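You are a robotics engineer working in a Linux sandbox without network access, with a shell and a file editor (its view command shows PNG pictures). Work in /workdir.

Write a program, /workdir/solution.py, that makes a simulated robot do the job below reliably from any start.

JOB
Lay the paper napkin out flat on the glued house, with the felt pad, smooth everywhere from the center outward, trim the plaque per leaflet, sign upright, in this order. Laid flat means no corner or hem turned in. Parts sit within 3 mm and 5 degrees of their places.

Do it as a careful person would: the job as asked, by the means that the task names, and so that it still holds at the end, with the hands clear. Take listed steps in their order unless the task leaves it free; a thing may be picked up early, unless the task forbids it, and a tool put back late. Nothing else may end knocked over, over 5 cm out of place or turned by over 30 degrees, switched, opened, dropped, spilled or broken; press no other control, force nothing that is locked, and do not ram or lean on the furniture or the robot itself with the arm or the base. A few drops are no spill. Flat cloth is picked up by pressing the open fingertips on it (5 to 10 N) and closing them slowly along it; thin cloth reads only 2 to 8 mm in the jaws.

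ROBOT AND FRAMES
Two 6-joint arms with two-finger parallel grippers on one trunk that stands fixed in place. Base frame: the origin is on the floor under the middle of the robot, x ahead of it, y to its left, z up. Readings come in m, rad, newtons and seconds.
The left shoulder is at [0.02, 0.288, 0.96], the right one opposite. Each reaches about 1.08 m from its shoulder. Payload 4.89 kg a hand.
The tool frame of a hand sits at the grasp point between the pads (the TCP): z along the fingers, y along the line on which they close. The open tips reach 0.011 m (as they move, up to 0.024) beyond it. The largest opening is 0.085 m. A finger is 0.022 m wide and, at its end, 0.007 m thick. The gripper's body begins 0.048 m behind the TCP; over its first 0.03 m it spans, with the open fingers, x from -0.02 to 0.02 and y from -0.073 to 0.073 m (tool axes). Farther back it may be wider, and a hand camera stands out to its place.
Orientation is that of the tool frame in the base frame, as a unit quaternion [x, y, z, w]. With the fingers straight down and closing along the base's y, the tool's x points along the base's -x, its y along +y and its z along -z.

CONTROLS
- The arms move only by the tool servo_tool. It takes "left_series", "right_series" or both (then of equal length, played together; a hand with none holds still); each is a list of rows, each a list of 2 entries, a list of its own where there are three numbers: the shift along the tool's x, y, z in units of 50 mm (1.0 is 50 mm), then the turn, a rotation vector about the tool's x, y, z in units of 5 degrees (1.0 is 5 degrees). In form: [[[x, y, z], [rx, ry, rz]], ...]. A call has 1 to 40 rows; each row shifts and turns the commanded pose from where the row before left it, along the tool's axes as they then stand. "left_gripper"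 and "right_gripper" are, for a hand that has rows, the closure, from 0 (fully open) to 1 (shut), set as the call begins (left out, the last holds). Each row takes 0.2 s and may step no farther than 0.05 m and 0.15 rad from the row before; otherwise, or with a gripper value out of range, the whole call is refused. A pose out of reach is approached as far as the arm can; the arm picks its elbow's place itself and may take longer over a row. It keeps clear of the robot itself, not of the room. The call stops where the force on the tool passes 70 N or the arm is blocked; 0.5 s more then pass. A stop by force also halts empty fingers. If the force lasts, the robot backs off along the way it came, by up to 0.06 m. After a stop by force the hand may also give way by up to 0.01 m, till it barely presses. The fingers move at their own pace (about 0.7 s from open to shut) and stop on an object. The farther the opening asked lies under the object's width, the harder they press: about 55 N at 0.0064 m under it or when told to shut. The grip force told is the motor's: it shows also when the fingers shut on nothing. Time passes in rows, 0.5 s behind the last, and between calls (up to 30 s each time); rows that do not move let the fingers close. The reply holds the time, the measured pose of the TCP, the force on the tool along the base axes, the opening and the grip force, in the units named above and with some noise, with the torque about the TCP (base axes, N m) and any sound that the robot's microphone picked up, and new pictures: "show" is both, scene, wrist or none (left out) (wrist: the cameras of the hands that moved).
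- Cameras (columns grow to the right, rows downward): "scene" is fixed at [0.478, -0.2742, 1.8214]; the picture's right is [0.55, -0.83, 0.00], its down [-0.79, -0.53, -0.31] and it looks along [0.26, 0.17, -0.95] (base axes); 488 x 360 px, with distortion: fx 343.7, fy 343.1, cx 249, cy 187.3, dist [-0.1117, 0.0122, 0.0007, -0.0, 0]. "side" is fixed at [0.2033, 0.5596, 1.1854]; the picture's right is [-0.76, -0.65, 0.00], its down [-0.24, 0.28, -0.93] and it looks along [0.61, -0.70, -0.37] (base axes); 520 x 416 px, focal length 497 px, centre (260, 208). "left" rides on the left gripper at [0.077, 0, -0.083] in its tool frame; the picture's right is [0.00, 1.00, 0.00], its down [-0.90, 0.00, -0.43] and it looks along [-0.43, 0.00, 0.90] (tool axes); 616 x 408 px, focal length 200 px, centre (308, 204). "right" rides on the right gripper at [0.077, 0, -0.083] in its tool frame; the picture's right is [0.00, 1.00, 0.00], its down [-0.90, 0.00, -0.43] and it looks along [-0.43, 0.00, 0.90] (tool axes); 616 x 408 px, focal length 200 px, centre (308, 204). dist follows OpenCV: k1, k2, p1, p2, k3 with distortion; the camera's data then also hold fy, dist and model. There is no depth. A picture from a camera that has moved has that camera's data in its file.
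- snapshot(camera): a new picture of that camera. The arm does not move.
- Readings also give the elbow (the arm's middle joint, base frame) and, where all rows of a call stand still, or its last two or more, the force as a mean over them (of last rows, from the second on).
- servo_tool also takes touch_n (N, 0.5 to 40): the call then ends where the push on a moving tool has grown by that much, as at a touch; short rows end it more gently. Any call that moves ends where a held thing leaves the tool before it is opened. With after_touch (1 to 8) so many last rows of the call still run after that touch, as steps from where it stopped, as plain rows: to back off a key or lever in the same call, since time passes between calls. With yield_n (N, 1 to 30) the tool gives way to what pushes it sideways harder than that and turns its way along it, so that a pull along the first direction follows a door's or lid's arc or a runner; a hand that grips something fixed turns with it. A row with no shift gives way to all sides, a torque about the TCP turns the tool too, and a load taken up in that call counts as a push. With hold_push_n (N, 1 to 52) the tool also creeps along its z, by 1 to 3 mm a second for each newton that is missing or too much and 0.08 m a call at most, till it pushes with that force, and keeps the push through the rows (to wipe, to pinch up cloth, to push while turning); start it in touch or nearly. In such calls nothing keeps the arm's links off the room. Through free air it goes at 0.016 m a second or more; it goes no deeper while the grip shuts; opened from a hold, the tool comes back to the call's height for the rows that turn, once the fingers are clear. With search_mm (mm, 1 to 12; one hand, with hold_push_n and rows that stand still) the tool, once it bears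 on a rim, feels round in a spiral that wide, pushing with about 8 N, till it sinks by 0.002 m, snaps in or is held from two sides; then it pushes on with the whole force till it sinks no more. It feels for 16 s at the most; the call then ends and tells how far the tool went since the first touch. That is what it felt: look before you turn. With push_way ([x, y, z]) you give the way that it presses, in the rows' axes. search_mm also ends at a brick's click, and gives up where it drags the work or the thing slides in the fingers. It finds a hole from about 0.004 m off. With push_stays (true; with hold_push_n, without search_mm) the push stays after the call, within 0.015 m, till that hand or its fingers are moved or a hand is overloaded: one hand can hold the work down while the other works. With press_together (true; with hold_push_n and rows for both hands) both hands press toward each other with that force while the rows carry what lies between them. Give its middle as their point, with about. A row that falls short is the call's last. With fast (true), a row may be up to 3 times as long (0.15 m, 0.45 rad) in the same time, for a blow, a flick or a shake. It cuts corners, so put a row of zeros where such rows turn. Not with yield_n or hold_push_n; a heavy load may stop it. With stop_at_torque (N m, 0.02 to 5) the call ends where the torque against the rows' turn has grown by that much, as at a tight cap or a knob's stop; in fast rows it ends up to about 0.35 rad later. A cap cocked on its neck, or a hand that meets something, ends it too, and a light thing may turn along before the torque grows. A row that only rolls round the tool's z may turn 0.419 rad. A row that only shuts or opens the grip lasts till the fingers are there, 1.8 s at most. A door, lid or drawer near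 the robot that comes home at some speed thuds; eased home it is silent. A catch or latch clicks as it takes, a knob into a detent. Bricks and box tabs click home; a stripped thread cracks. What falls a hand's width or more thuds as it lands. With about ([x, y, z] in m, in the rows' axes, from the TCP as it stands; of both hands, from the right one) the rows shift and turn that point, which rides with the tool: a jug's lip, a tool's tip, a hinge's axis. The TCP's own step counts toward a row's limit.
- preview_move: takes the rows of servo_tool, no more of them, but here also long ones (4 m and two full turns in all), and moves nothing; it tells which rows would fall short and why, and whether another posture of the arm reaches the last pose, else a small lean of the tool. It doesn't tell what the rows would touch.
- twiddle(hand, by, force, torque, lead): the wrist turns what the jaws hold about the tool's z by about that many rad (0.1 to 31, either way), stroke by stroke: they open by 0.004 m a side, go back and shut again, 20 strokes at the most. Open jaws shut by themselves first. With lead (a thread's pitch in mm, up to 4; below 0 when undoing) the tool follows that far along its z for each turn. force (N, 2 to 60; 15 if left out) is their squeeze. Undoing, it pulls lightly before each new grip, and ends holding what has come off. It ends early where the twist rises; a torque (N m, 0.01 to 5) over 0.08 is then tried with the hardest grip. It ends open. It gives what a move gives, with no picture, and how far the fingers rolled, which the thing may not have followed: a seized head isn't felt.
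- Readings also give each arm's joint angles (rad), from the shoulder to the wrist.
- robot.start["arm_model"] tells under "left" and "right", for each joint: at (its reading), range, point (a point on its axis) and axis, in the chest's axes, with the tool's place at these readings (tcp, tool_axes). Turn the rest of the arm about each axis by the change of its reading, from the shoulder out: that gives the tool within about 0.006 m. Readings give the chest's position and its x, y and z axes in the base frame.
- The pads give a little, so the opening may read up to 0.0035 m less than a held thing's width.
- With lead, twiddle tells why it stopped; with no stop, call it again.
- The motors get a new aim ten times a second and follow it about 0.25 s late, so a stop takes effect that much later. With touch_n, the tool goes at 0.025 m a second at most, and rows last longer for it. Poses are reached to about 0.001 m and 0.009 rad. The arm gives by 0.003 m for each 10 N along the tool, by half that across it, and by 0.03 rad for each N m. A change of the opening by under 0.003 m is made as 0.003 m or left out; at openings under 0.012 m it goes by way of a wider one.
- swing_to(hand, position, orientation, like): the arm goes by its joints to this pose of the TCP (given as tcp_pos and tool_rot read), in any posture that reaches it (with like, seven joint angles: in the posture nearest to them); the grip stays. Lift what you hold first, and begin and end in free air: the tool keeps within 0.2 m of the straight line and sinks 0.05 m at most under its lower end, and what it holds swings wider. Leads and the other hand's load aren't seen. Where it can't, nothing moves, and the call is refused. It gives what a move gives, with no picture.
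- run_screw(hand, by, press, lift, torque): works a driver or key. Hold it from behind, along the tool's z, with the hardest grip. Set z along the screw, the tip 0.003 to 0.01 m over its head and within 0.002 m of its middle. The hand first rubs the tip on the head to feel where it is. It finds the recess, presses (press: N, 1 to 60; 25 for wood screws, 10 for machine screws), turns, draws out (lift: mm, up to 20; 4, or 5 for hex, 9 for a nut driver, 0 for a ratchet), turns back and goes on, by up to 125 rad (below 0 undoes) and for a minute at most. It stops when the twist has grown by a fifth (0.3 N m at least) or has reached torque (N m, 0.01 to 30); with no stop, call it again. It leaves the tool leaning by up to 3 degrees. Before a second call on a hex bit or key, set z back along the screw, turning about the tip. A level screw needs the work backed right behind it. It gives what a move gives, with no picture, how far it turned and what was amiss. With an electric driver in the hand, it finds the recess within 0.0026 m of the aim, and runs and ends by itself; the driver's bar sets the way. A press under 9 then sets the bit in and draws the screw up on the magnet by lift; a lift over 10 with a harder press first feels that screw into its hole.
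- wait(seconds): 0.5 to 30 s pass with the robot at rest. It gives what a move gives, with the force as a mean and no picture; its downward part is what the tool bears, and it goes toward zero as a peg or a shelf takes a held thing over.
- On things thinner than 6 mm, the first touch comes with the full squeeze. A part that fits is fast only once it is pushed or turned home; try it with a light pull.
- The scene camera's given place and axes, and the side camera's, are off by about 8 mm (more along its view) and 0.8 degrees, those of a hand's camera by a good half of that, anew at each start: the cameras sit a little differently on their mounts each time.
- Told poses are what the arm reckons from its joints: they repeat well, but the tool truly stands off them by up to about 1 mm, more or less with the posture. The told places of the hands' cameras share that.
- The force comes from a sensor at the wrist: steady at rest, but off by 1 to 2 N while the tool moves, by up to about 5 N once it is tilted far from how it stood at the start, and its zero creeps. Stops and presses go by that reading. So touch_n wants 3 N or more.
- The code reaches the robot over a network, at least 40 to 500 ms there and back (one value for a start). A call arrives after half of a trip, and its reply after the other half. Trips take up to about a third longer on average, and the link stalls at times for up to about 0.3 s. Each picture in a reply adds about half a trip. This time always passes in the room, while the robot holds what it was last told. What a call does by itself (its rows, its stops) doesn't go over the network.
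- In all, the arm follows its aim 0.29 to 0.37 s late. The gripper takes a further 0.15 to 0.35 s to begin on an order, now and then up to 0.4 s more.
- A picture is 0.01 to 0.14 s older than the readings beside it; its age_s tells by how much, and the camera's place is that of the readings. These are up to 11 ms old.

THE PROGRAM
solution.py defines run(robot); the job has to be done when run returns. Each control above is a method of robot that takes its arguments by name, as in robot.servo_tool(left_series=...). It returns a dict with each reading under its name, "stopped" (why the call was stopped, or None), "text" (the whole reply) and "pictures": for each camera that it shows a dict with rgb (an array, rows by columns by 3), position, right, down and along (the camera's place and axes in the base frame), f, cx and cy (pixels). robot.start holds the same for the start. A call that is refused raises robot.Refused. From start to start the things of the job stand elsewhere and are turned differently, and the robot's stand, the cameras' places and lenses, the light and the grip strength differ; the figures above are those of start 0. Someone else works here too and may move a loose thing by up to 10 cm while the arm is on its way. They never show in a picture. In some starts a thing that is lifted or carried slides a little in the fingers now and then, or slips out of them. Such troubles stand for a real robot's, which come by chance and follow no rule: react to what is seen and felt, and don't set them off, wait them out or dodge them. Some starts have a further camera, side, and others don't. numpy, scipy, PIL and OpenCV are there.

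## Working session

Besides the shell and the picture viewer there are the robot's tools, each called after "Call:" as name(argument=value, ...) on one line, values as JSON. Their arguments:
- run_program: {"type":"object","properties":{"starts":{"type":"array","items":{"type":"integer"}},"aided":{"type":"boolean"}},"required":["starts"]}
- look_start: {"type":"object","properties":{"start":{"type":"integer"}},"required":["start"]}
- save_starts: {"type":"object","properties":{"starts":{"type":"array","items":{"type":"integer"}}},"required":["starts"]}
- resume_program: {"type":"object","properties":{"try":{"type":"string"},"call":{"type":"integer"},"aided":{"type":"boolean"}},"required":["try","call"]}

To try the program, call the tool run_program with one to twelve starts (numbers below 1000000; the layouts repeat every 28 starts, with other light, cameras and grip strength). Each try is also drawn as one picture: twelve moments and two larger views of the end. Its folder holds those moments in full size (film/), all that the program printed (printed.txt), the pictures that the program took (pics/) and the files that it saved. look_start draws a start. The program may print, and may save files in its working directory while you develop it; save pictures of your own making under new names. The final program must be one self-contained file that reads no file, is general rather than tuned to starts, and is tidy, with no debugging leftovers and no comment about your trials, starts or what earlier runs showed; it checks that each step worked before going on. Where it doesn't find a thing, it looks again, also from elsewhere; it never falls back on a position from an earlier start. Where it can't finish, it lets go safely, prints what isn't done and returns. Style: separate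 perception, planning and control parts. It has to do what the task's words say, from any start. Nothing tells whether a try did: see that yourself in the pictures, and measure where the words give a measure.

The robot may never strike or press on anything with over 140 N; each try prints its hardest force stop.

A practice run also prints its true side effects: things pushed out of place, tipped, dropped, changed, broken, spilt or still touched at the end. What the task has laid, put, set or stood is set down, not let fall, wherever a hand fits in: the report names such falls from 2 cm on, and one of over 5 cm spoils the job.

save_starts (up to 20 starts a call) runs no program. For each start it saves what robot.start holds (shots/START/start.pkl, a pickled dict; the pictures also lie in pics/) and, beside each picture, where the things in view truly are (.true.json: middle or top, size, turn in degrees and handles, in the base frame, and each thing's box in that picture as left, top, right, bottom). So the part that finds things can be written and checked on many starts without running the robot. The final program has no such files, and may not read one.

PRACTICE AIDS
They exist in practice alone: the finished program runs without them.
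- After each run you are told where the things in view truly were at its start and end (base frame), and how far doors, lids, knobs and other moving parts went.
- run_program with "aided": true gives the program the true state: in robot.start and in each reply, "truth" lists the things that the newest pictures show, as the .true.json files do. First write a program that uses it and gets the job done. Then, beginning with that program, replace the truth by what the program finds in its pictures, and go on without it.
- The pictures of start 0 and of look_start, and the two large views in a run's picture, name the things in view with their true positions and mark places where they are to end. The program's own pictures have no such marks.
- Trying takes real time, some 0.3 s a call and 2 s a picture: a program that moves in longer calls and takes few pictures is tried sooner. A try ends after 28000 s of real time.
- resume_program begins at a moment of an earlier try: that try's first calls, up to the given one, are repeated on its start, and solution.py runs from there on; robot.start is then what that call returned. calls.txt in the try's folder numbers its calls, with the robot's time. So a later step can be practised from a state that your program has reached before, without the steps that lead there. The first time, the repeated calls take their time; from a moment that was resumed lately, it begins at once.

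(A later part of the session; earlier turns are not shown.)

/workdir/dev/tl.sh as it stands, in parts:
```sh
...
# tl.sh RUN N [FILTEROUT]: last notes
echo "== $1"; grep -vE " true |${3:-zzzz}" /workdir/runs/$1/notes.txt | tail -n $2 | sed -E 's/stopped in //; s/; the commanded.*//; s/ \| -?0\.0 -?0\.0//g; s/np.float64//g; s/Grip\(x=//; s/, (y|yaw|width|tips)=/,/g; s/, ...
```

Call:
run_program(starts=[140,142,147,149,150,154,156,160,161,163,165,167], aided=true)

```text
start 140: the program ran to its end; ended at 1090 s after 545 calls; force stops 0; side effects: none; picture: runs/089_start140/film.png
truly, at the start (base frame, m): paper napkin middle [0.732, 0.122, 0.741], its own corners [[0.664, 0.176, 0.74], [0.664, 0.068, 0.74], [0.772, 0.068, 0.74], [0.772, 0.176, 0.741]], 100% lying open; glued house top [0.809, -0.078, 0.778], turned -92.0 degrees; felt pad middle [0.817, 0.26, 0.759], turned 142.0 degrees; plaque middle [0.821, -0.078, 0.759], turned -92.0 degrees; roof slat middle [0.624, -0.313, 0.756], turned -74.0 degrees; roof slat middle [0.675, -0.582, 0.756], turned -158.0 degrees; chimney middle [0.959, -0.334, 0.755], turned -16.0 degrees; flat tree middle [0.78, -0.322, 0.753], turned -85.0 degrees; flat tree middle [0.745, -0.435, 0.753], turned 5.0 degrees; star middle [0.889, -0.495, 0.75], turned -143.0 degrees; snowflake disc middle [0.628, 0.052, 0.75], turned 174.0 degrees; noel sign middle [0.696, -0.305, 0.75], turned 103.0 degrees; gold tree middle [0.677, 0.307, 0.772], turned -180.0 degrees; tiny house middle [0.677, 0.375, 0.773], turned -84.0 degrees
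truly, at the end (base frame, m): paper napkin middle [0.732, 0.122, 0.741], its own corners [[0.664, 0.176, 0.74], [0.664, 0.068, 0.74], [0.772, 0.068, 0.74], [0.772, 0.176, 0.741]], 100% lying open; glued house top [0.78, -0.076, 0.778], turned -92.0 degrees; felt pad middle [0.817, 0.26, 0.759], turned 142.0 degrees; plaque middle [0.792, -0.077, 0.759], turned -92.0 degrees; roof slat middle [0.852, -0.114, 0.774], turned -140.0 degrees; roof slat middle [0.855, -0.045, 0.774], turned -45.0 degrees; chimney middle [0.882, -0.128, 0.773], turned -93.0 degrees; flat tree middle [0.737, -0.177, 0.771], turned -93.0 degrees; flat tree middle [0.745, 0.027, 0.771], turned -92.0 degrees; star middle [0.891, 0.013, 0.768], turned 123.0 degrees; snowflake disc middle [0.885, -0.185, 0.768], turned -153.0 degrees; noel sign middle [0.672, -0.072, 0.768], turned -92.0 degrees; favor base middle [0.675, 0.48, 0.753], turned -90.0 degrees; tiny house middle [0.677, 0.375, 0.773], turned -84.0 degrees; gold tree middle [0.677, 0.307, 0.772], turned -180.0 degrees
test drop; trying again
test drop; trying again
the roof slat slipped from the right hand; trying again
the roof slat slipped from the right hand; trying again
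test drop; trying again
test drop; trying again

start 142: the program ran to its end; ended at 1157 s after 566 calls; force stops 0; side effects: none; picture: runs/089_start142/film.png
truly, at the start (base frame, m): paper napkin middle [0.732, 0.222, 0.741], its own corners [[0.664, 0.276, 0.74], [0.664, 0.168, 0.74], [0.772, 0.168, 0.74], [0.773, 0.276, 0.741]], 100% lying open; glued house top [0.861, 0.005, 0.778], turned 2.0 degrees; felt pad middle [0.896, 0.276, 0.759], turned 34.0 degrees; plaque middle [0.861, 0.017, 0.759], turned 2.0 degrees; roof slat middle [0.678, -0.089, 0.756], turned -69.0 degrees; roof slat middle [0.813, -0.239, 0.756], turned -81.0 degrees; chimney middle [0.802, -0.346, 0.755], turned 107.0 degrees; flat tree middle [0.714, -0.217, 0.753], turned 177.0 degrees; flat tree middle [0.994, -0.257, 0.753], turned -16.0 degrees; star middle [0.859, -0.422, 0.75], turned -19.0 degrees; snowflake disc middle [0.621, 0.188, 0.75], turned -41.0 degrees; noel sign middle [0.691, -0.433, 0.75], turned 131.0 degrees; gold tree middle [0.677, 0.407, 0.772], turned 180.0 degrees
truly, at the end (base frame, m): paper napkin middle [0.732, 0.222, 0.741], its own corners [[0.664, 0.276, 0.74], [0.664, 0.168, 0.74], [0.772, 0.168, 0.74], [0.773, 0.276, 0.741]], 100% lying open; glued house top [0.841, 0.005, 0.778], turned 2.0 degrees; felt pad middle [0.896, 0.276, 0.759], turned 34.0 degrees; plaque middle [0.841, 0.017, 0.759], turned 2.0 degrees; roof slat middle [0.873, 0.081, 0.774], turned -45.0 degrees; roof slat middle [0.803, 0.078, 0.774], turned 51.0 degrees; chimney middle [0.884, 0.111, 0.773], turned 2.0 degrees; flat tree middle [0.945, -0.03, 0.771], turned 2.0 degrees; flat tree middle [0.741, -0.038, 0.771], turned 2.0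 degrees; star middle [0.742, 0.113, 0.768], turned 2.0 degrees; snowflake disc middle [0.941, 0.119, 0.768], turned -178.0 degrees; noel sign middle [0.846, -0.103, 0.768], turned 2.0 degrees; tiny house middle [0.677, 0.475, 0.773], turned -84.0 degrees; gold tree middle [0.677, 0.407, 0.772], turned 180.0 degrees; favor base middle [0.675, 0.58, 0.753], turned -90.0 degrees
truly, parts that move: iron heat dial turns from 0 (shut) to 270 (open) degrees: 0 at the start, 0 to 0 on the way, 0 at the end
test drop; trying again
test drop; trying again
test drop; trying again
test drop; trying again

start 147: the program ran to its end; ended at 936 s after 468 calls; force stops 2, the hardest at 83 N; side effects: favor house was pushed out of place; picture: runs/089_start147/film.png
truly, at the start (base frame, m): paper napkin middle [0.782, 0.122, 0.741], its own corners [[0.714, 0.176, 0.74], [0.714, 0.068, 0.74], [0.822, 0.068, 0.74], [0.822, 0.176, 0.741]], 100% lying open; glued house top [0.832, -0.12, 0.778], turned 2.0 degrees; felt pad middle [0.816, 0.245, 0.759], turned -115.0 degrees; plaque middle [0.832, -0.108, 0.759], turned 2.0 degrees; roof slat middle [0.691, -0.447, 0.756], turned 78.0 degrees; roof slat middle [0.766, -0.588, 0.756], turned -19.0 degrees; chimney middle [0.768, -0.504, 0.755], turned -123.0 degrees; flat tree middle [0.924, -0.349, 0.753], turned -61.0 degrees; flat tree middle [0.796, -0.422, 0.753], turned 94.0 degrees; star middle [0.829, -0.33, 0.75], turned -174.0 degrees; snowflake disc middle [0.723, 0.224, 0.75], turned 92.0 degrees; noel sign middle [0.74, -0.327, 0.75], turned -93.0 degrees; gold tree middle [0.727, 0.307, 0.772], turned -180.0 degrees; tiny house middle [0.727, 0.375, 0.773], turned -84.0 degrees
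truly, at the end (base frame, m): paper napkin middle [0.782, 0.122, 0.741], its own corners [[0.714, 0.176, 0.74], [0.714, 0.068, 0.74], [0.822, 0.068, 0.74], [0.822, 0.176, 0.741]], 100% lying open; glued house top [0.795, -0.102, 0.778], turned 0.0 degrees; felt pad middle [0.768, 0.285, 0.759], turned -118.0 degrees; plaque middle [0.795, -0.09, 0.759], turned 0.0 degrees; roof slat middle [0.761, -0.028, 0.774], turned 48.0 degrees; roof slat middle [0.83, -0.027, 0.774], turned -48.0 degrees; chimney middle [0.842, 0.002, 0.773], turned 0.0 degrees; flat tree middle [0.694, -0.141, 0.771], turned 0.0 degrees; flat tree middle [0.898, -0.141, 0.771], turned 0.0 degrees; star middle [0.701, 0.005, 0.768], turned -144.0 degrees; snowflake disc middle [0.899, 0.008, 0.768], turned -119.0 degrees; noel sign middle [0.734, 0.358, 0.753], turned 165.0 degrees; tiny house middle [0.726, 0.407, 0.773], turned -19.0 degrees; favor base middle [0.725, 0.48, 0.753], turned -90.0 degrees
test drop; trying again
test drop; trying again
the tree slipped from the right hand; trying again
test drop; trying again
test drop; trying again
the left arm was stopped: stopped in row 5 (left hand): the force on the tool passed its limit at 83 N (the readings are from after the stop); the commanded pose is now the measured one

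start 149: the program ran to its end; ended at 1240 s after 538 calls; force stops 0; side effects: none; picture: runs/089_start149/film.png
truly, at the start (base frame, m): paper napkin middle [0.732, 0.222, 0.741], its own corners [[0.664, 0.276, 0.74], [0.664, 0.168, 0.74], [0.772, 0.168, 0.74], [0.773, 0.276, 0.741]], 100% lying open; glued house top [0.854, 0.011, 0.778], turned 176.0 degrees; felt pad middle [0.762, 0.322, 0.759], turned 109.0 degrees; plaque middle [0.853, -0.001, 0.759], turned 176.0 degrees; roof slat middle [0.668, -0.212, 0.756], turned -166.0 degrees; roof slat middle [0.69, -0.305, 0.756], turned 141.0 degrees; chimney middle [0.884, -0.436, 0.755], turned 113.0 degrees; flat tree middle [0.789, -0.226, 0.753], turned -167.0 degrees; flat tree middle [0.957, -0.32, 0.753], turned -169.0 degrees; star middle [0.931, -0.231, 0.75], turned -90.0 degrees; snowflake disc middle [0.672, 0.329, 0.75], turned -127.0 degrees; noel sign middle [0.665, 0.027, 0.75], turned -73.0 degrees; gold tree middle [0.677, 0.407, 0.772], turned 180.0 degrees
truly, at the end (base frame, m): paper napkin middle [0.73, 0.223, 0.741], its own corners [[0.663, 0.279, 0.74], [0.66, 0.171, 0.74], [0.769, 0.168, 0.74], [0.772, 0.276, 0.741]], 100% lying open; glued house top [0.84, 0.017, 0.778], turned 176.0 degrees; felt pad middle [0.762, 0.322, 0.759], turned 109.0 degrees; plaque middle [0.839, 0.005, 0.759], turned 176.0 degrees; roof slat middle [0.8, -0.055, 0.774], turned 128.0 degrees; roof slat middle [0.87, -0.06, 0.774], turned -135.0 degrees; chimney middle [0.786, -0.084, 0.773], turned 176.0 degrees; flat tree middle [0.742, 0.063, 0.771], turned 176.0 degrees; flat tree middle [0.966, 0.044, 0.774], turned -175.0 degrees; star middle [0.927, -0.103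, 0.768], turned 176.0 degrees; snowflake disc middle [0.728, -0.086, 0.768], turned 176.0 degrees; noel sign middle [0.665, 0.027, 0.75], turned -73.0 degrees; tiny house middle [0.677, 0.475, 0.773], turned -84.0 degrees; gold tree middle [0.677, 0.407, 0.772], turned 180.0 degrees; favor base middle [0.675, 0.58, 0.753], turned -90.0 degrees
truly, parts that move: iron heat dial turns from 0 (shut) to 270 (open) degrees: 0 at the start, 0 to 0 on the way, 0 at the end
test drop; trying again
test drop; trying again
test drop; trying again
test drop; trying again
the tree could not be taken

start 150: the program ran to its end; ended at 1126 s after 546 calls; force stops 0; side effects: none; picture: runs/089_start150/film.png
truly, at the start (base frame, m): paper napkin middle [0.732, 0.222, 0.741], its own corners [[0.664, 0.276, 0.74], [0.664, 0.168, 0.74], [0.772, 0.168, 0.74], [0.772, 0.276, 0.741]], 100% lying open; glued house top [0.841, -0.007, 0.778], turned 86.0 degrees; felt pad middle [0.863, 0.244, 0.759], turned -116.0 degrees; plaque middle [0.829, -0.006, 0.759], turned 86.0 degrees; roof slat middle [0.767, -0.258, 0.756], turned 70.0 degrees; roof slat middle [0.684, -0.462, 0.756], turned -169.0 degrees; chimney middle [0.74, -0.381, 0.755], turned -91.0 degrees; flat tree middle [0.876, -0.279, 0.753], turned -75.0 degrees; flat tree middle [0.859, -0.436, 0.753], turned -122.0 degrees; star middle [0.656, -0.361, 0.75], turned 80.0 degrees; snowflake disc middle [0.636, 0.296, 0.75], turned 93.0 degrees; noel sign middle [0.687, -0.254, 0.75], turned -94.0 degrees; gold tree middle [0.677, 0.407, 0.772], turned -180.0 degrees
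truly, at the end (base frame, m): paper napkin middle [0.732, 0.222, 0.741], its own corners [[0.664, 0.276, 0.74], [0.664, 0.168, 0.74], [0.772, 0.168, 0.74], [0.772, 0.276, 0.741]], 100% lying open; glued house top [0.821, -0.002, 0.778], turned 85.0 degrees; felt pad middle [0.863, 0.244, 0.759], turned -116.0 degrees; plaque middle [0.809, -0.001, 0.759], turned 85.0 degrees; roof slat middle [0.749, 0.038, 0.774], turned 37.0 degrees; roof slat middle [0.744, -0.031, 0.774], turned 133.0 degrees; chimney middle [0.72, 0.054, 0.773], turned 86.0 degrees; flat tree middle [0.868, 0.096, 0.771], turned 85.0 degrees; flat tree middle [0.852, -0.106, 0.771], turned 86.0 degrees; star middle [0.702, -0.09, 0.768], turned 158.0 degrees; snowflake disc middle [0.72, 0.11, 0.768], turned 26.0 degrees; noel sign middle [0.928, -0.011, 0.768], turned 86.0 degrees; tiny house middle [0.677, 0.475, 0.773], turned -84.0 degrees; gold tree middle [0.677, 0.407, 0.772], turned -180.0 degrees; favor base middle [0.675, 0.58, 0.753], turned -90.0 degrees
truly, parts that move: iron heat dial turns from 0 (shut) to 270 (open) degrees: 0 at the start, 0 to 0 on the way, 0 at the end
test drop; trying again
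test drop; trying again
test drop; trying again
test drop; trying again

start 154: the program ran to its end; ended at 292 s after 142 calls; force stops 0; side effects: none; picture: runs/089_start154/film.png
truly, at the start (base frame, m): paper napkin middle [0.782, 0.172, 0.741], its own corners [[0.714, 0.226, 0.74], [0.714, 0.118, 0.74], [0.822, 0.118, 0.74], [0.823, 0.226, 0.741]], 100% lying open; glued house top [0.83, -0.031, 0.778], turned -88.0 degrees; felt pad middle [0.894, 0.315, 0.759], turned 139.0 degrees; plaque middle [0.842, -0.031, 0.759], turned -88.0 degrees; roof slat middle [0.688, -0.268, 0.756], turned -79.0 degrees; roof slat middle [0.82, -0.45, 0.756], turned -75.0 degrees; chimney middle [0.939, -0.278, 0.755], turned 137.0 degrees; flat tree middle [0.81, -0.29, 0.753], turned 170.0 degrees; flat tree middle [0.97, -0.483, 0.753], turned 124.0 degrees; star middle [0.931, -0.37, 0.75], turned -28.0 degrees; snowflake disc middle [0.786, 0.314, 0.75], turned 162.0 degrees; noel sign middle [0.743, -0.253, 0.75], turned 86.0 degrees; gold tree middle [0.727, 0.357, 0.772], turned 180.0 degrees; tiny house middle [0.727, 0.425, 0.773], turned -84.0 degrees
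truly, at the end (base frame, m): paper napkin middle [0.782, 0.172, 0.74], its own corners [[0.714, 0.226, 0.74], [0.714, 0.118, 0.74], [0.822, 0.118, 0.74], [0.823, 0.226, 0.74]], 100% lying open; glued house top [0.814, -0.023, 0.778], turned -87.0 degrees; felt pad middle [0.894, 0.315, 0.759], turned 139.0 degrees; plaque middle [0.826, -0.023, 0.759], turned -87.0 degrees; roof slat middle [0.741, 0.208, 0.747], turned -173.0 degrees; roof slat middle [0.82, -0.45, 0.756], turned -75.0 degrees; chimney middle [0.922, -0.064, 0.773], turned -87.0 degrees; flat tree middle [0.81, -0.29, 0.753], turned 170.0 degrees; flat tree middle [0.97, -0.483, 0.753], turned 124.0 degrees; star middle [0.931, -0.37, 0.75], turned -28.0 degrees; snowflake disc middle [0.786, 0.314, 0.75], turned 162.0 degrees; noel sign middle [0.743, -0.253, 0.75], turned 86.0 degrees; tiny house middle [0.727, 0.425, 0.773], turned -84.0 degrees; favor base middle [0.725, 0.53, 0.753], turned -90.0 degrees; gold tree middle [0.727, 0.357, 0.772], turned 180.0 degrees
test drop; trying again
there is nowhere to put the roof slat

start 156: the program ran to its end; ended at 1124 s after 555 calls; force stops 0; side effects: none; picture: runs/089_start156/film.png
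truly, at the start (base frame, m): paper napkin middle [0.732, 0.222, 0.741], its own corners [[0.664, 0.276, 0.74], [0.664, 0.168, 0.74], [0.772, 0.168, 0.74], [0.773, 0.276, 0.741]], 100% lying open; glued house top [0.78, 0.024, 0.778], turned -90.0 degrees; felt pad middle [0.78, 0.349, 0.759], turned 2.0 degrees; plaque middle [0.792, 0.024, 0.759], turned -90.0 degrees; roof slat middle [0.626, -0.185, 0.756], turned 91.0 degrees; roof slat middle [0.639, -0.345, 0.756], turned -80.0 degrees; chimney middle [0.706, -0.467, 0.755], turned 84.0 degrees; flat tree middle [0.841, -0.239, 0.753], turned -54.0 degrees; flat tree middle [0.84, -0.392, 0.753], turned -154.0 degrees; star middle [0.718, -0.298, 0.75], turned 171.0 degrees; snowflake disc middle [0.647, 0.344, 0.75], turned 54.0 degrees; noel sign middle [0.69, -0.205, 0.75], turned -65.0 degrees; gold tree middle [0.677, 0.407, 0.772], turned 180.0 degrees; tiny house middle [0.677, 0.475, 0.773], turned -84.0 degrees
truly, at the end (base frame, m): paper napkin middle [0.732, 0.222, 0.741], its own corners [[0.664, 0.276, 0.74], [0.664, 0.168, 0.74], [0.772, 0.168, 0.74], [0.773, 0.276, 0.741]], 100% lying open; glued house top [0.779, 0.023, 0.778], turned -90.0 degrees; felt pad middle [0.78, 0.349, 0.759], turned 2.0 degrees; plaque middle [0.791, 0.022, 0.759], turned -90.0 degrees; roof slat middle [0.853, -0.012, 0.774], turned -138.0 degrees; roof slat middle [0.853, 0.057, 0.774], turned -42.0 degrees; chimney middle [0.883, -0.025, 0.773], turned -91.0 degrees; flat tree middle [0.739, -0.079, 0.771], turned -90.0 degrees; flat tree middle [0.741, 0.125, 0.771], turned -90.0 degrees; star middle [0.887, 0.115, 0.768], turned 125.0 degrees; snowflake disc middle [0.888, -0.083, 0.768], turned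 146.0 degrees; noel sign middle [0.671, 0.023, 0.768], turned -90.0 degrees; tiny house middle [0.677, 0.475, 0.773], turned -84.0 degrees; gold tree middle [0.677, 0.407, 0.772], turned 180.0 degrees; favor base middle [0.675, 0.58, 0.753], turned -90.0 degrees
test drop; trying again
the roof slat slipped from the right hand; trying again
the roof slat slipped from the right hand; trying again
test drop; trying again
test drop; trying again
test drop; trying again

start 160: the program ran to its end; ended at 836 s after 448 calls; force stops 0; side effects: none; picture: runs/089_start160/film.png
truly, at the start (base frame, m): paper napkin middle [0.732, 0.222, 0.741], its own corners [[0.664, 0.276, 0.74], [0.664, 0.168, 0.74], [0.772, 0.168, 0.74], [0.773, 0.276, 0.741]], 100% lying open; glued house top [0.805, 0.014, 0.778], turned -90.0 degrees; felt pad middle [0.9, 0.327, 0.759], turned 151.0 degrees; plaque middle [0.817, 0.014, 0.759], turned -90.0 degrees; roof slat middle [0.652, -0.228, 0.756], turned -97.0 degrees; roof slat middle [0.796, -0.47, 0.756], turned 31.0 degrees; chimney middle [0.78, -0.217, 0.755], turned 123.0 degrees; flat tree middle [0.873, -0.224, 0.753], turned 30.0 degrees; flat tree middle [0.855, -0.356, 0.753], turned -121.0 degrees; star middle [0.732, -0.365, 0.75], turned -21.0 degrees; snowflake disc middle [0.683, 0.348, 0.75], turned -62.0 degrees; noel sign middle [0.703, -0.24, 0.75], turned -80.0 degrees; gold tree middle [0.677, 0.407, 0.772], turned 180.0 degrees; tiny house middle [0.677, 0.475, 0.773], turned -84.0 degrees
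truly, at the end (base frame, m): paper napkin middle [0.731, 0.225, 0.741], its own corners [[0.659, 0.274, 0.74], [0.667, 0.166, 0.74], [0.775, 0.174, 0.74], [0.768, 0.281, 0.741]], 100% lying open; glued house top [0.804, 0.013, 0.778], turned -90.0 degrees; felt pad middle [0.9, 0.327, 0.759], turned 151.0 degrees; plaque middle [0.816, 0.013, 0.759], turned -90.0 degrees; roof slat middle [0.878, -0.021, 0.774], turned -138.0 degrees; roof slat middle [0.879, 0.048, 0.774], turned -42.0 degrees; chimney middle [0.908, -0.034, 0.773], turned -90.0 degrees; flat tree middle [0.765, 0.116, 0.771], turned -90.0 degrees; flat tree middle [0.764, -0.089, 0.771], turned -90.0 degrees; star middle [0.914, 0.105, 0.768], turned -162.0 degrees; snowflake disc middle [0.913, -0.091, 0.768], turned -91.0 degrees; noel sign middle [0.696, 0.013, 0.768], turned -90.0 degrees; tiny house middle [0.677, 0.475, 0.773], turned -84.0 degrees; gold tree middle [0.677, 0.407, 0.772], turned 180.0 degrees; favor base middle [0.675, 0.58, 0.753], turned -90.0 degrees
test drop; trying again
test drop; trying again
test drop; trying again
test drop; trying again

start 161: the program ran to its end; ended at 470 s after 265 calls; force stops 0; side effects: trim slat r on the floor; picture: runs/089_start161/film.png
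truly, at the start (base frame, m): paper napkin middle [0.732, 0.222, 0.741], its own corners [[0.664, 0.276, 0.74], [0.664, 0.168, 0.74], [0.772, 0.168, 0.74], [0.773, 0.276, 0.741]], 100% lying open; glued house top [0.811, 0.01, 0.778], turned 85.0 degrees; felt pad middle [0.741, 0.332, 0.759], turned 95.0 degrees; plaque middle [0.799, 0.011, 0.759], turned 85.0 degrees; roof slat middle [0.652, -0.225, 0.756], turned -89.0 degrees; roof slat middle [0.613, -0.235, 0.756], turned 88.0 degrees; chimney middle [0.73, -0.385, 0.755], turned 113.0 degrees; flat tree middle [0.771, -0.214, 0.753], turned -3.0 degrees; flat tree middle [0.923, -0.337, 0.753], turned 146.0 degrees; star middle [0.866, -0.242, 0.75], turned 176.0 degrees; snowflake disc middle [0.673, 0.322, 0.75], turned 97.0 degrees; noel sign middle [0.703, -0.217, 0.75], turned -85.0 degrees; gold tree middle [0.677, 0.407, 0.772], turned 180.0 degrees
truly, at the end (base frame, m): paper napkin middle [0.732, 0.222, 0.741], its own corners [[0.664, 0.276, 0.74], [0.664, 0.168, 0.74], [0.772, 0.168, 0.74], [0.773, 0.276, 0.741]], 100% lying open; glued house top [0.811, 0.01, 0.778], turned 85.0 degrees; felt pad middle [0.741, 0.332, 0.759], turned 95.0 degrees; plaque middle [0.799, 0.011, 0.759], turned 85.0 degrees; roof slat middle [0.739, 0.051, 0.774], turned 37.0 degrees; roof slat middle [0.461, 0.268, 0.007], turned 101.0 degrees; chimney middle [0.71, 0.066, 0.773], turned 84.0 degrees; flat tree middle [0.771, -0.214, 0.753], turned -3.0 degrees; flat tree middle [0.923, -0.337, 0.753], turned 146.0 degrees; star middle [0.866, -0.242, 0.75], turned 176.0 degrees; snowflake disc middle [0.673, 0.322, 0.75], turned 97.0 degrees; noel sign middle [0.702, -0.217, 0.75], turned -85.0 degrees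; tiny house middle [0.677, 0.475, 0.773], turned -84.0 degrees; gold tree middle [0.677, 0.407, 0.772], turned 180.0 degrees; favor base middle [0.675, 0.58, 0.753], turned -90.0 degrees
test drop; trying again
test drop; trying again
the roof slat was not found

start 163: the program ran to its end; ended at 1361 s after 675 calls; force stops 0; side effects: none; picture: runs/089_start163/film.png
truly, at the start (base frame, m): paper napkin middle [0.732, 0.222, 0.741], its own corners [[0.664, 0.276, 0.74], [0.664, 0.168, 0.74], [0.772, 0.168, 0.74], [0.772, 0.276, 0.741]], 100% lying open; glued house top [0.788, -0.004, 0.778], turned -85.0 degrees; felt pad middle [0.89, 0.229, 0.759], turned -131.0 degrees; plaque middle [0.8, -0.003, 0.759], turned -85.0 degrees; roof slat middle [0.643, -0.23, 0.756], turned -97.0 degrees; roof slat middle [0.793, -0.442, 0.756], turned -64.0 degrees; chimney middle [0.906, -0.271, 0.755], turned -162.0 degrees; flat tree middle [0.77, -0.236, 0.753], turned -174.0 degrees; flat tree middle [0.656, -0.351, 0.753], turned -1.0 degrees; star middle [0.775, -0.326, 0.75], turned 69.0 degrees; snowflake disc middle [0.717, 0.314, 0.75], turned 142.0 degrees; noel sign middle [0.703, -0.24, 0.75], turned -85.0 degrees; gold tree middle [0.677, 0.407, 0.772], turned -180.0 degrees; tiny house middle [0.677, 0.475, 0.773], turned -84.0 degrees; favor base middle [0.675, 0.58, 0.753], turned -90.0 degrees; white tray middle [0.84, 0.525, 0.751], turned -90.0 degrees
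truly, at the end (base frame, m): paper napkin middle [0.756, 0.226, 0.741], its own corners [[0.702, 0.295, 0.74], [0.677, 0.189, 0.74], [0.783, 0.164, 0.74], [0.808, 0.269, 0.741]], 100% lying open; glued house top [0.788, -0.004, 0.778], turned -85.0 degrees; felt pad middle [0.89, 0.229, 0.759], turned -131.0 degrees; plaque middle [0.8, -0.003, 0.759], turned -85.0 degrees; roof slat middle [0.865, -0.033, 0.774], turned -134.0 degrees; roof slat middle [0.859, 0.036, 0.774], turned -38.0 degrees; chimney middle [0.896, -0.043, 0.773], turned -85.0 degrees; flat tree middle [0.757, -0.109, 0.771], turned -86.0 degrees; flat tree middle [0.741, 0.095, 0.771], turned -85.0 degrees; star middle [0.888, 0.098, 0.768], turned 130.0 degrees; snowflake disc middle [0.906, -0.099, 0.768], turned -85.0 degrees; noel sign middle [0.68, -0.013, 0.768], turned -85.0 degrees; tiny house middle [0.677, 0.475, 0.773], turned -84.0 degrees; gold tree middle [0.677, 0.407, 0.772], turned -180.0 degrees; favor base middle [0.675, 0.58, 0.753], turned -90.0 degrees
test drop; trying again
test drop; trying again
the roof slat slipped from the left hand; trying again
test drop; trying again
test drop; trying again
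the star slipped from the right hand; trying again

start 165: the program ran to its end; ended at 783 s after 339 calls; force stops 0; side effects: none; picture: runs/089_start165/film.png
truly, at the start (base frame, m): paper napkin middle [0.732, 0.172, 0.741], its own corners [[0.664, 0.226, 0.74], [0.664, 0.118, 0.74], [0.772, 0.118, 0.74], [0.773, 0.226, 0.741]], 100% lying open; glued house top [0.841, -0.041, 0.778], turned -90.0 degrees; felt pad middle [0.719, 0.279, 0.759], turned -121.0 degrees; plaque middle [0.853, -0.041, 0.759], turned -90.0 degrees; roof slat middle [0.657, -0.175, 0.756], turned -81.0 degrees; roof slat middle [0.958, -0.277, 0.756], turned -161.0 degrees; chimney middle [0.843, -0.482, 0.755], turned 150.0 degrees; flat tree middle [0.756, -0.234, 0.753], turned 101.0 degrees; flat tree middle [0.872, -0.359, 0.753], turned -62.0 degrees; star middle [0.684, -0.432, 0.75], turned 2.0 degrees; snowflake disc middle [0.65, 0.294, 0.75], turned 11.0 degrees; noel sign middle [0.739, -0.323, 0.75], turned -6.0 degrees; gold tree middle [0.677, 0.357, 0.772], turned 180.0 degrees; tiny house middle [0.677, 0.425, 0.773], turned -84.0 degrees
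truly, at the end (base frame, m): paper napkin middle [0.732, 0.172, 0.741], its own corners [[0.664, 0.226, 0.74], [0.664, 0.118, 0.74], [0.772, 0.118, 0.74], [0.773, 0.226, 0.741]], 100% lying open; glued house top [0.81, -0.026, 0.778], turned -89.0 degrees; felt pad middle [0.719, 0.279, 0.759], turned -121.0 degrees; plaque middle [0.822, -0.026, 0.759], turned -89.0 degrees; roof slat middle [0.808, -0.041, 0.785], turned -44.0 degrees; roof slat middle [0.885, -0.06, 0.774], turned -137.0 degrees; chimney middle [0.915, -0.071, 0.773], turned -90.0 degrees; flat tree middle [0.756, -0.234, 0.753], turned 101.0 degrees; flat tree middle [0.872, -0.359, 0.753], turned -62.0 degrees; star middle [0.684, -0.432, 0.75], turned 2.0 degrees; snowflake disc middle [0.65, 0.294, 0.75], turned 11.0 degrees; noel sign middle [0.739, -0.323, 0.75], turned -6.0 degrees; tiny house middle [0.677, 0.425, 0.773], turned -84.0 degrees; favor base middle [0.675, 0.53, 0.753], turned -90.0 degrees; gold tree middle [0.677, 0.357, 0.772], turned 180.0 degrees
test drop; trying again
the roof slat could not be taken

start 167: the program ran to its end; ended at 1133 s after 515 calls; force stops 0; side effects: none; picture: runs/089_start167/film.png
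truly, at the start (base frame, m): paper napkin middle [0.732, 0.222, 0.741], its own corners [[0.664, 0.276, 0.74], [0.664, 0.168, 0.74], [0.772, 0.168, 0.74], [0.772, 0.276, 0.741]], 100% lying open; glued house top [0.786, -0.002, 0.778], turned -95.0 degrees; felt pad middle [0.889, 0.345, 0.759], turned 57.0 degrees; plaque middle [0.798, -0.004, 0.759], turned -95.0 degrees; roof slat middle [0.683, -0.464, 0.756], turned -161.0 degrees; roof slat middle [0.752, -0.367, 0.756], turned 0.0 degrees; chimney middle [0.882, -0.224, 0.755], turned 161.0 degrees; flat tree middle [0.781, -0.229, 0.753], turned -2.0 degrees; flat tree middle [0.826, -0.437, 0.753], turned -176.0 degrees; star middle [0.63, -0.236, 0.75], turned -8.0 degrees; snowflake disc middle [0.784, 0.365, 0.75], turned -49.0 degrees; noel sign middle [0.714, -0.255, 0.75], turned -102.0 degrees; gold tree middle [0.677, 0.407, 0.772], turned -180.0 degrees; tiny house middle [0.677, 0.475, 0.773], turned -84.0 degrees
truly, at the end (base frame, m): paper napkin middle [0.732, 0.222, 0.741], its own corners [[0.664, 0.276, 0.74], [0.664, 0.168, 0.74], [0.772, 0.168, 0.74], [0.772, 0.276, 0.741]], 100% lying open; glued house top [0.784, 0.0, 0.778], turned -96.0 degrees; felt pad middle [0.889, 0.345, 0.759], turned 57.0 degrees; plaque middle [0.796, -0.002, 0.759], turned -96.0 degrees; roof slat middle [0.855, -0.042, 0.774], turned -144.0 degrees; roof slat middle [0.861, 0.027, 0.774], turned -48.0 degrees; chimney middle [0.883, -0.058, 0.773], turned -95.0 degrees; flat tree middle [0.755, 0.105, 0.771], turned -96.0 degrees; flat tree middle [0.735, -0.098, 0.771], turned -98.0 degrees; star middle [0.901, 0.086, 0.768], turned 49.0 degrees; snowflake disc middle [0.883, -0.114, 0.768],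 turned 145.0 degrees; noel sign middle [0.677, 0.01, 0.768], turned -96.0 degrees; tiny house middle [0.677, 0.475, 0.773], turned -84.0 degrees; gold tree middle [0.677, 0.407, 0.772], turned -180.0 degrees; favor base middle [0.675, 0.58, 0.753], turned -90.0 degrees
test drop; trying again
test drop; trying again
the chimney slipped from the right hand; trying again
test drop; trying again
the sign slipped from the right hand; trying again
```

```bash
cd /workdir; f(){ grep -vE "  sits|  true" runs/089_start$1/notes.txt | tail -$2 | sed -E 's/Grip\(([^)]*)\)/G(\1)/; s/, cost=[0-9.]*//' | cut -c1-190; echo; }; f 147 24; f 154 14; f 161 26
```

```text
 811 p102 again sign [('0.75 t0', '[-0.0 -1.3 0.0 yaw179.5 tilt0]'), ('0.49 t90', '[7.9 4.6 13.0 yaw-1.0 tilt0]')]
 811 p102 upset 0.73 0.76 [0.0 -1.2 0.0 yaw179.5 tilt0] [-0.6 -1.7 2.4 yaw179.5 tilt0] 0 3
 811 p102 underside 0.215
 811 p102 fetch sign ('right', G(x=0, y=0, yaw=0, width=26, tips=4), 'lean -0 cost 1.2') 
 815 p103 there sign 0.94 (0.1 -0.3 0.0 | 0.0 0.0 0.1) [-0.1 -1.5 0.0 yaw-0.4 tilt0]
 819 p104 there sign 0.81 (0.1 0.1 0.0 | 0.0 0.0 0.0) [0.0 -1.5 0.0 yaw-0.4 tilt0]
 822 p104 grip 0.0259 45.1 [ 0.1  0.6 -0.1] rot0.3 F[ 1.1 -0.9 -0.3] 
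 823 p105 held sign 0.75 0.76 (-0.8 -1.1 -0.0 | 0.0 0.0 -0.2) (-0.4 -0.9 -1.4 | 0.2 0.3 -0.0)
 829 p105 DROPPED sign
 829 p105 SLIP test drop
 836 p106 again sign [('0.77 t90', '[1.6 -12.2 13.0 yaw179.9 tilt90]'), ('0.77 t90', '[1.6 -12.2 13.0 yaw-0.1 tilt90]')]
 850 p109 again sign [('0.79 t90', '[0.2 8.0 13.0 yaw-0.1 tilt90]'), ('0.79 t90', '[0.2 8.0 13.0 yaw179.9 tilt90]')]
 850 p109 upset 0.77 0.73 [0.2 8.0 13.0 yaw179.9 tilt90] [-0.6 9.5 22.3 yaw179.9 tilt90] 90 110
 854 p110 there sign 0.83 (-0.4 0.0 -0.1 | 0.0 0.1 0.0) [0.6 8.1 13.0 yaw179.8 tilt90]
 858 p111 there sign 0.86 (0.1 0.0 0.3 | 0.0 -0.1 0.0) [0.6 7.8 13.0 yaw180.0 tilt90]
 860 p111 grip 0.0202 44.7 [ 0.3 -0.   0.3] rot0.4 F[-0.2  0.  -1.6] 
 862 p112 held sign 0.90 0.91 (-0.2 0.0 1.8 | -0.0 -0.6 0.0) (-0.2 1.3 1.7 | -0.2 -0.6 1.4)
 862 p112 pass right 30.0 0 [ 736.4 -320.3  840.6]
 878 p113 underside 0.057
 885 p113 pass right 30.0 0 [ 703.5 -320.7  840. ]
 905 p113 passed 0.0259 [0.5 0.8 0.4] rot0.4 F[1.5 2.8 1.5]  0.0202
 925 p113 STOP stopped in row 5 (left hand): the force on the tool passed its limit at 83 N (the readings are from after the stop); the commanded pose is now the measured one
 925 p113 TROUBLE the left arm was stopped: stopped in row 5 (left hand): the force on the tool passed its limit at 83 N (the readings are from after the stop); the commanded pose is now the
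 928 p113 STOP stopped in row 7 (left hand): the force on the tool passed its limit at 83 N (the readings are from after the stop); the commanded pose is now the measured one

 167 p29 DROPPED roof slat
 167 p29 SLIP test drop
 172 p30 again roof slat [('0.67 t90', '[7.8 28.1 -9.0 yaw179.0 tilt90]'), ('0.66 t90', '[39.7 14.3 -9.0 yaw179.3 tilt90]')]
 201 p33 again roof slat [('0.47 t90', '[13.2 -14.1 9.0 yaw-3.3 tilt90]'), ('0.40 t90', '[-9.6 8.2 9.0 yaw-3.3 tilt90]')]
 201 p33 upset 0.40 0.66 [13.4 -13.9 9.0 yaw-3.2 tilt90] [-10.9 11.2 15.3 yaw-179.5 tilt90] 90 90
 214 p34 there roof slat 0.69 (-2.2 0.3 -2.0 | -0.1 -0.5 0.0) [-13.9 11.0 15.3 yaw-180.0 tilt90]
 218 p35 there roof slat 0.59 (1.4 -0.2 0.2 | 0.0 0.0 -0.0) [-12.7 11.9 15.3 yaw-180.0 tilt90]
 220 p35 grip 0.0321 45.4 [-0.9 -1.1 -0.1] rot0.0 F[ 0.6 -0.9  0.5] 
 221 p36 held roof slat 0.55 0.78 (-0.2 -0.0 1.0 | -0.0 -0.1 -0.0) (2.4 -3.6 1.2 | 0.0 -0.3 0.1)
 221 p36 pass right -34.5 0 [ 694.6 -403.9  832.3]
 242 p37 underside 1.221
 250 p37 pass right -34.5 0 [742.3 187.3 830.9]
 270 p37 passed 0.014 [ 0.1 -1.3  0.4] rot0.6 F[ 1.4 -1.5  3.9]  0.0321
 280 p37 TROUBLE there is nowhere to put the roof slat

 222 p39 SLIP test drop
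 228 p40 again roof slat [('0.57 t0', '[-0.3 3.0 0.0 yaw-0.2 tilt0]'), ('0.23 t90', '[-20.4 20.7 7.0 yaw-0.0 tilt0]')]
 240 p43 again roof slat [('0.15 t0', '[-24.7 -16.6 0.0 yaw0.6 tilt0]'), ('0.11 t90', '[4.5 -8.5 27.0 yaw179.6 tilt0]')]
 240 p43 upset 0.08 0.09 [-28.9 100.8 0.0 yaw53.7 tilt0] [12.5 -8.8 15.4 yaw172.3 tilt0] 0 106
 261 p49 again roof slat [('0.28 t0', '[23.1 19.4 0.0 yaw-179.4 tilt0]'), ('0.20 t90', '[-13.0 17.9 7.0 yaw0.1 tilt0]')]
 268 p50 again roof slat [('0.37 t0', '[-1.8 -0.9 0.0 yaw0.3 tilt0]'), ('0.17 t0', '[-29.8 114.5 -18.0 yaw-36.8 tilt0]')]
 280 p53 again roof slat [('0.41 t0', '[-0.6 2.0 0.0 yaw0.0 tilt0]'), ('0.14 t0', '[-23.7 -15.4 0.0 yaw0.0 tilt0]')]
 280 p53 upset 0.09 0.21 [2.8 -3.1 0.0 yaw4.2 tilt0] [3.5 -4.2 -8.4 yaw-1.2 tilt0] 0 11
 300 p59 again roof slat [('0.29 t0', '[12.5 11.2 0.0 yaw0.6 tilt0]'), ('0.20 t90', '[-13.8 16.2 7.0 yaw-0.2 tilt0]')]
 308 p60 again roof slat [('0.19 t0', '[-1.1 0.4 0.0 yaw0.6 tilt0]'), ('0.14 t90', '[30.0 -2.3 7.0 yaw-4.8 tilt0]')]
 320 p63 again roof slat [('0.38 t0', '[-0.5 1.9 0.0 yaw0.1 tilt0]'), ('0.12 t90', '[4.7 -9.2 27.0 yaw179.5 tilt0]')]
 320 p63 upset 0.07 0.16 [5.9 -9.2 27.0 yaw-179.0 tilt0] [2.3 -7.1 14.8 yaw-3.0 tilt0] 90 31
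 340 p69 again roof slat [('0.23 t0', '[8.3 8.1 0.0 yaw178.3 tilt0]'), ('0.17 t90', '[4.9 -9.7 27.0 yaw178.4 tilt0]')]
 347 p70 again roof slat [('0.27 t0', '[-0.5 1.8 0.0 yaw0.2 tilt0]'), ('0.13 t0', '[52.6 152.9 -18.0 yaw4.8 tilt0]')]
 360 p73 again roof slat [('0.40 t0', '[-0.5 1.9 0.0 yaw0.1 tilt0]'), ('0.15 t0', '[-24.9 -16.5 0.0 yaw-0.0 tilt0]')]
 360 p73 upset 0.11 0.12 [-28.6 100.0 0.0 yaw-127.1 tilt0] [-30.6 100.2 0.3 yaw-123.5 tilt0] 0 11
 380 p79 again roof slat [('0.30 t0', '[14.0 12.1 0.0 yaw0.1 tilt0]'), ('0.20 t90', '[-13.3 17.4 7.0 yaw0.3 tilt0]')]
 388 p80 again roof slat [('0.23 t0', '[-0.7 1.9 0.0 yaw0.2 tilt0]'), ('0.18 t90', '[10.1 -15.3 27.0 yaw-4.2 tilt0]')]
 401 p83 again roof slat [('0.38 t0', '[-0.6 1.7 0.0 yaw0.1 tilt0]'), ('0.15 t0', '[-22.7 -14.9 0.0 yaw0.0 tilt0]')]
 401 p83 upset 0.10 0.13 [-28.9 100.0 0.0 yaw52.9 tilt0] [-16.2 -22.7 -8.8 yaw-15.2 tilt0] 0 46
 421 p89 again roof slat [('0.27 t0', '[16.2 14.1 0.0 yaw1.1 tilt0]'), ('0.21 t90', '[-19.1 13.2 7.0 yaw179.1 tilt0]')]
 428 p90 again roof slat [('0.24 t0', '[-0.4 1.7 0.0 yaw0.2 tilt0]'), ('0.19 t90', '[12.7 -14.9 27.0 yaw-2.9 tilt0]')]
 441 p93 again roof slat [('0.42 t0', '[-0.5 1.9 0.0 yaw0.2 tilt0]'), ('0.16 t0', '[-21.2 -13.7 0.0 yaw0.0 tilt0]')]
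 441 p93 upset 0.09 0.11 [10.4 -11.1 7.0 yaw-4.0 tilt0] [-1.2 21.0 9.6 yaw176.9 tilt0] 90 98
 462 p99 again roof slat [('0.20 t0', '[8.9 7.8 0.0 yaw178.7 tilt0]'), ('0.19 t90', '[0.8 23.6 7.0 yaw180.0 tilt0]')]
 462 p99 TROUBLE the roof slat was not found
```

```bash
cd /workdir; f(){ grep -vE "  sits|  true" runs/089_start$1/notes.txt | sed -n "/$2/,\$p" | sed -E 's/Grip\(([^)]*)\)/G(\1)/; s/, cost=[0-9.]*//' | cut -c1-170 | head -$3; echo; }; f 165 DROPPED 22;  grep -n -E "DROPPED|DRAG|BLOCKED|pass |TROUBLE" runs/089_start149/notes.txt | cut -c1-100; tail -12 runs/089_start149/notes.txt | cut -c1-170
```

```text
 240 p34 DROPPED roof slat
 240 p34 SLIP test drop
 246 p35 again roof slat [('0.65 t90', '[-12.5 -11.3 7.0 yaw179.7 tilt90]'), ('0.63 t90', '[-13.6 -10.0 7.0 yaw-0.3 tilt90]')]
 266 p38 again roof slat [('0.73 t90', '[-10.5 -10.9 7.0 yaw179.8 tilt90]'), ('0.61 t90', '[-8.8 -12.5 7.0 yaw-0.2 tilt90]')]
 266 p38 upset 0.95 0.95 [-10.6 -10.8 7.0 yaw179.8 tilt90] [-10.5 -10.8 7.1 yaw179.8 tilt90] 90 91
 278 p39 there roof slat 0.50 (0.9 0.0 -1.4 | 0.0 -0.0 0.0) [-12.2 -11.2 7.0 yaw179.7 tilt90]
 282 p40 there roof slat 0.15 (7.0 0.0 -1.4 | 0.0 0.0 0.0) [-16.5 -7.0 7.0 yaw179.8 tilt90]
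 295 p41 again roof slat [('0.71 t90', '[-10.5 -10.9 7.0 yaw179.8 tilt90]'), ('0.65 t90', '[-12.5 -8.8 7.0 yaw-0.4 tilt90]')]
 309 p44 again roof slat [('0.67 t90', '[11.8 11.9 7.0 yaw-0.2 tilt90]'), ('0.57 t90', '[9.6 14.1 7.0 yaw179.8 tilt90]')]
 309 p44 upset 0.94 0.94 [11.8 12.1 7.0 yaw-0.2 tilt90] [-10.5 -10.8 6.7 yaw179.8 tilt90] 90 91
 322 p45 there roof slat 0.53 (-5.0 0.0 1.6 | 0.0 0.0 0.0) [7.1 14.4 7.0 yaw-0.2 tilt90]
 326 p46 there roof slat 0.17 (-2.0 0.0 -0.2 | 0.0 -0.1 0.0) [5.8 16.0 7.0 yaw-0.3 tilt90]
 339 p47 again roof slat [('0.72 t90', '[-10.6 -11.2 7.0 yaw179.7 tilt90]'), ('0.69 t90', '[10.8 12.8 7.0 yaw179.7 tilt90]')]
 353 p50 again roof slat [('0.67 t90', '[-10.5 -10.8 7.0 yaw179.7 tilt90]'), ('0.57 t90', '[9.5 14.4 7.0 yaw179.7 tilt90]')]
 353 p50 upset 0.93 0.94 [-10.5 -10.7 7.0 yaw179.7 tilt90] [-10.4 -10.6 6.7 yaw179.8 tilt90] 90 91
 365 p51 there roof slat 0.49 (5.7 0.0 -1.6 | 0.0 0.0 0.0) [-15.7 -7.9 7.0 yaw179.8 tilt90]
 369 p52 there roof slat 0.15 (7.0 0.0 -1.7 | 0.0 0.1 0.0) [-16.7 -7.0 7.0 yaw179.8 tilt90]
 382 p53 again roof slat [('0.71 t90', '[12.0 12.2 7.0 yaw-0.2 tilt90]'), ('0.63 t90', '[-12.4 -8.6 7.0 yaw-0.3 tilt90]')]
 396 p56 again roof slat [('0.69 t90', '[-10.6 -11.0 7.0 yaw179.7 tilt90]'), ('0.58 t90', '[9.5 14.2 7.0 yaw179.8 tilt90]')]
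 396 p56 upset 0.95 0.95 [11.6 12.1 7.0 yaw-0.2 tilt90] [-10.7 -10.8 7.1 yaw179.8 tilt90] 90 91
 410 p57 there roof slat 0.51 (-5.4 0.0 1.3 | 0.0 0.0 0.0) [6.9 14.9 7.0 yaw-0.2 tilt90]
 414 p58 there roof slat 0.21 (-1.9 0.0 0.1 | 0.0 -0.1 0.0) [5.5 16.1 7.0 yaw-0.4 tilt90]

13: 114 p21 DROPPED chimney
23: 150 p28 pass right -23.099999999999998 0 [ 656.7 -404.7  836.8]
139: 578 p72 DROPPED snowflake disc
170: 674 p85 DROPPED star
182: 712 p92 DROPPED star
280:1226 p152 TROUBLE the tree could not be taken
1154 p144 fetch tree None 
1164 p145 again tree [('0.47 t0', '[-0.7 -0.3 4.0 yaw-2.3 tilt14]'), ('0.42 t90', '[-16.3 -5.1 22.3 yaw102.8 tilt14]')]
1189 p148 again tree [('0.44 t0', '[-0.3 0.1 4.0 yaw-0.2 tilt14]'), ('0.26 t90', '[20.5 5.0 4.3 yaw-81.8 tilt14]')]
1189 p148 upset 0.80 0.80 [-4.5 0.4 7.0 yaw-0.3 tilt14] [-4.6 0.5 7.4 yaw-0.3 tilt14] 15 15
1189 p148 underside 0.040
1189 p148 fetch tree None 
1200 p149 again tree [('0.46 t0', '[-0.4 -0.4 4.0 yaw-0.5 tilt14]'), ('0.40 t90', '[19.8 4.9 4.3 yaw-81.0 tilt14]')]
1226 p152 again tree [('0.43 t0', '[-0.4 -0.2 4.0 yaw0.3 tilt14]'), ('0.28 t90', '[-5.5 -1.0 4.3 yaw97.2 tilt14]')]
1226 p152 upset 0.78 0.79 [-4.6 0.3 7.0 yaw-0.4 tilt14] [-4.7 0.3 7.2 yaw-0.3 tilt14] 15 14
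1226 p152 underside 0.038
1226 p152 fetch tree None 
1226 p152 TROUBLE the tree could not be taken
```

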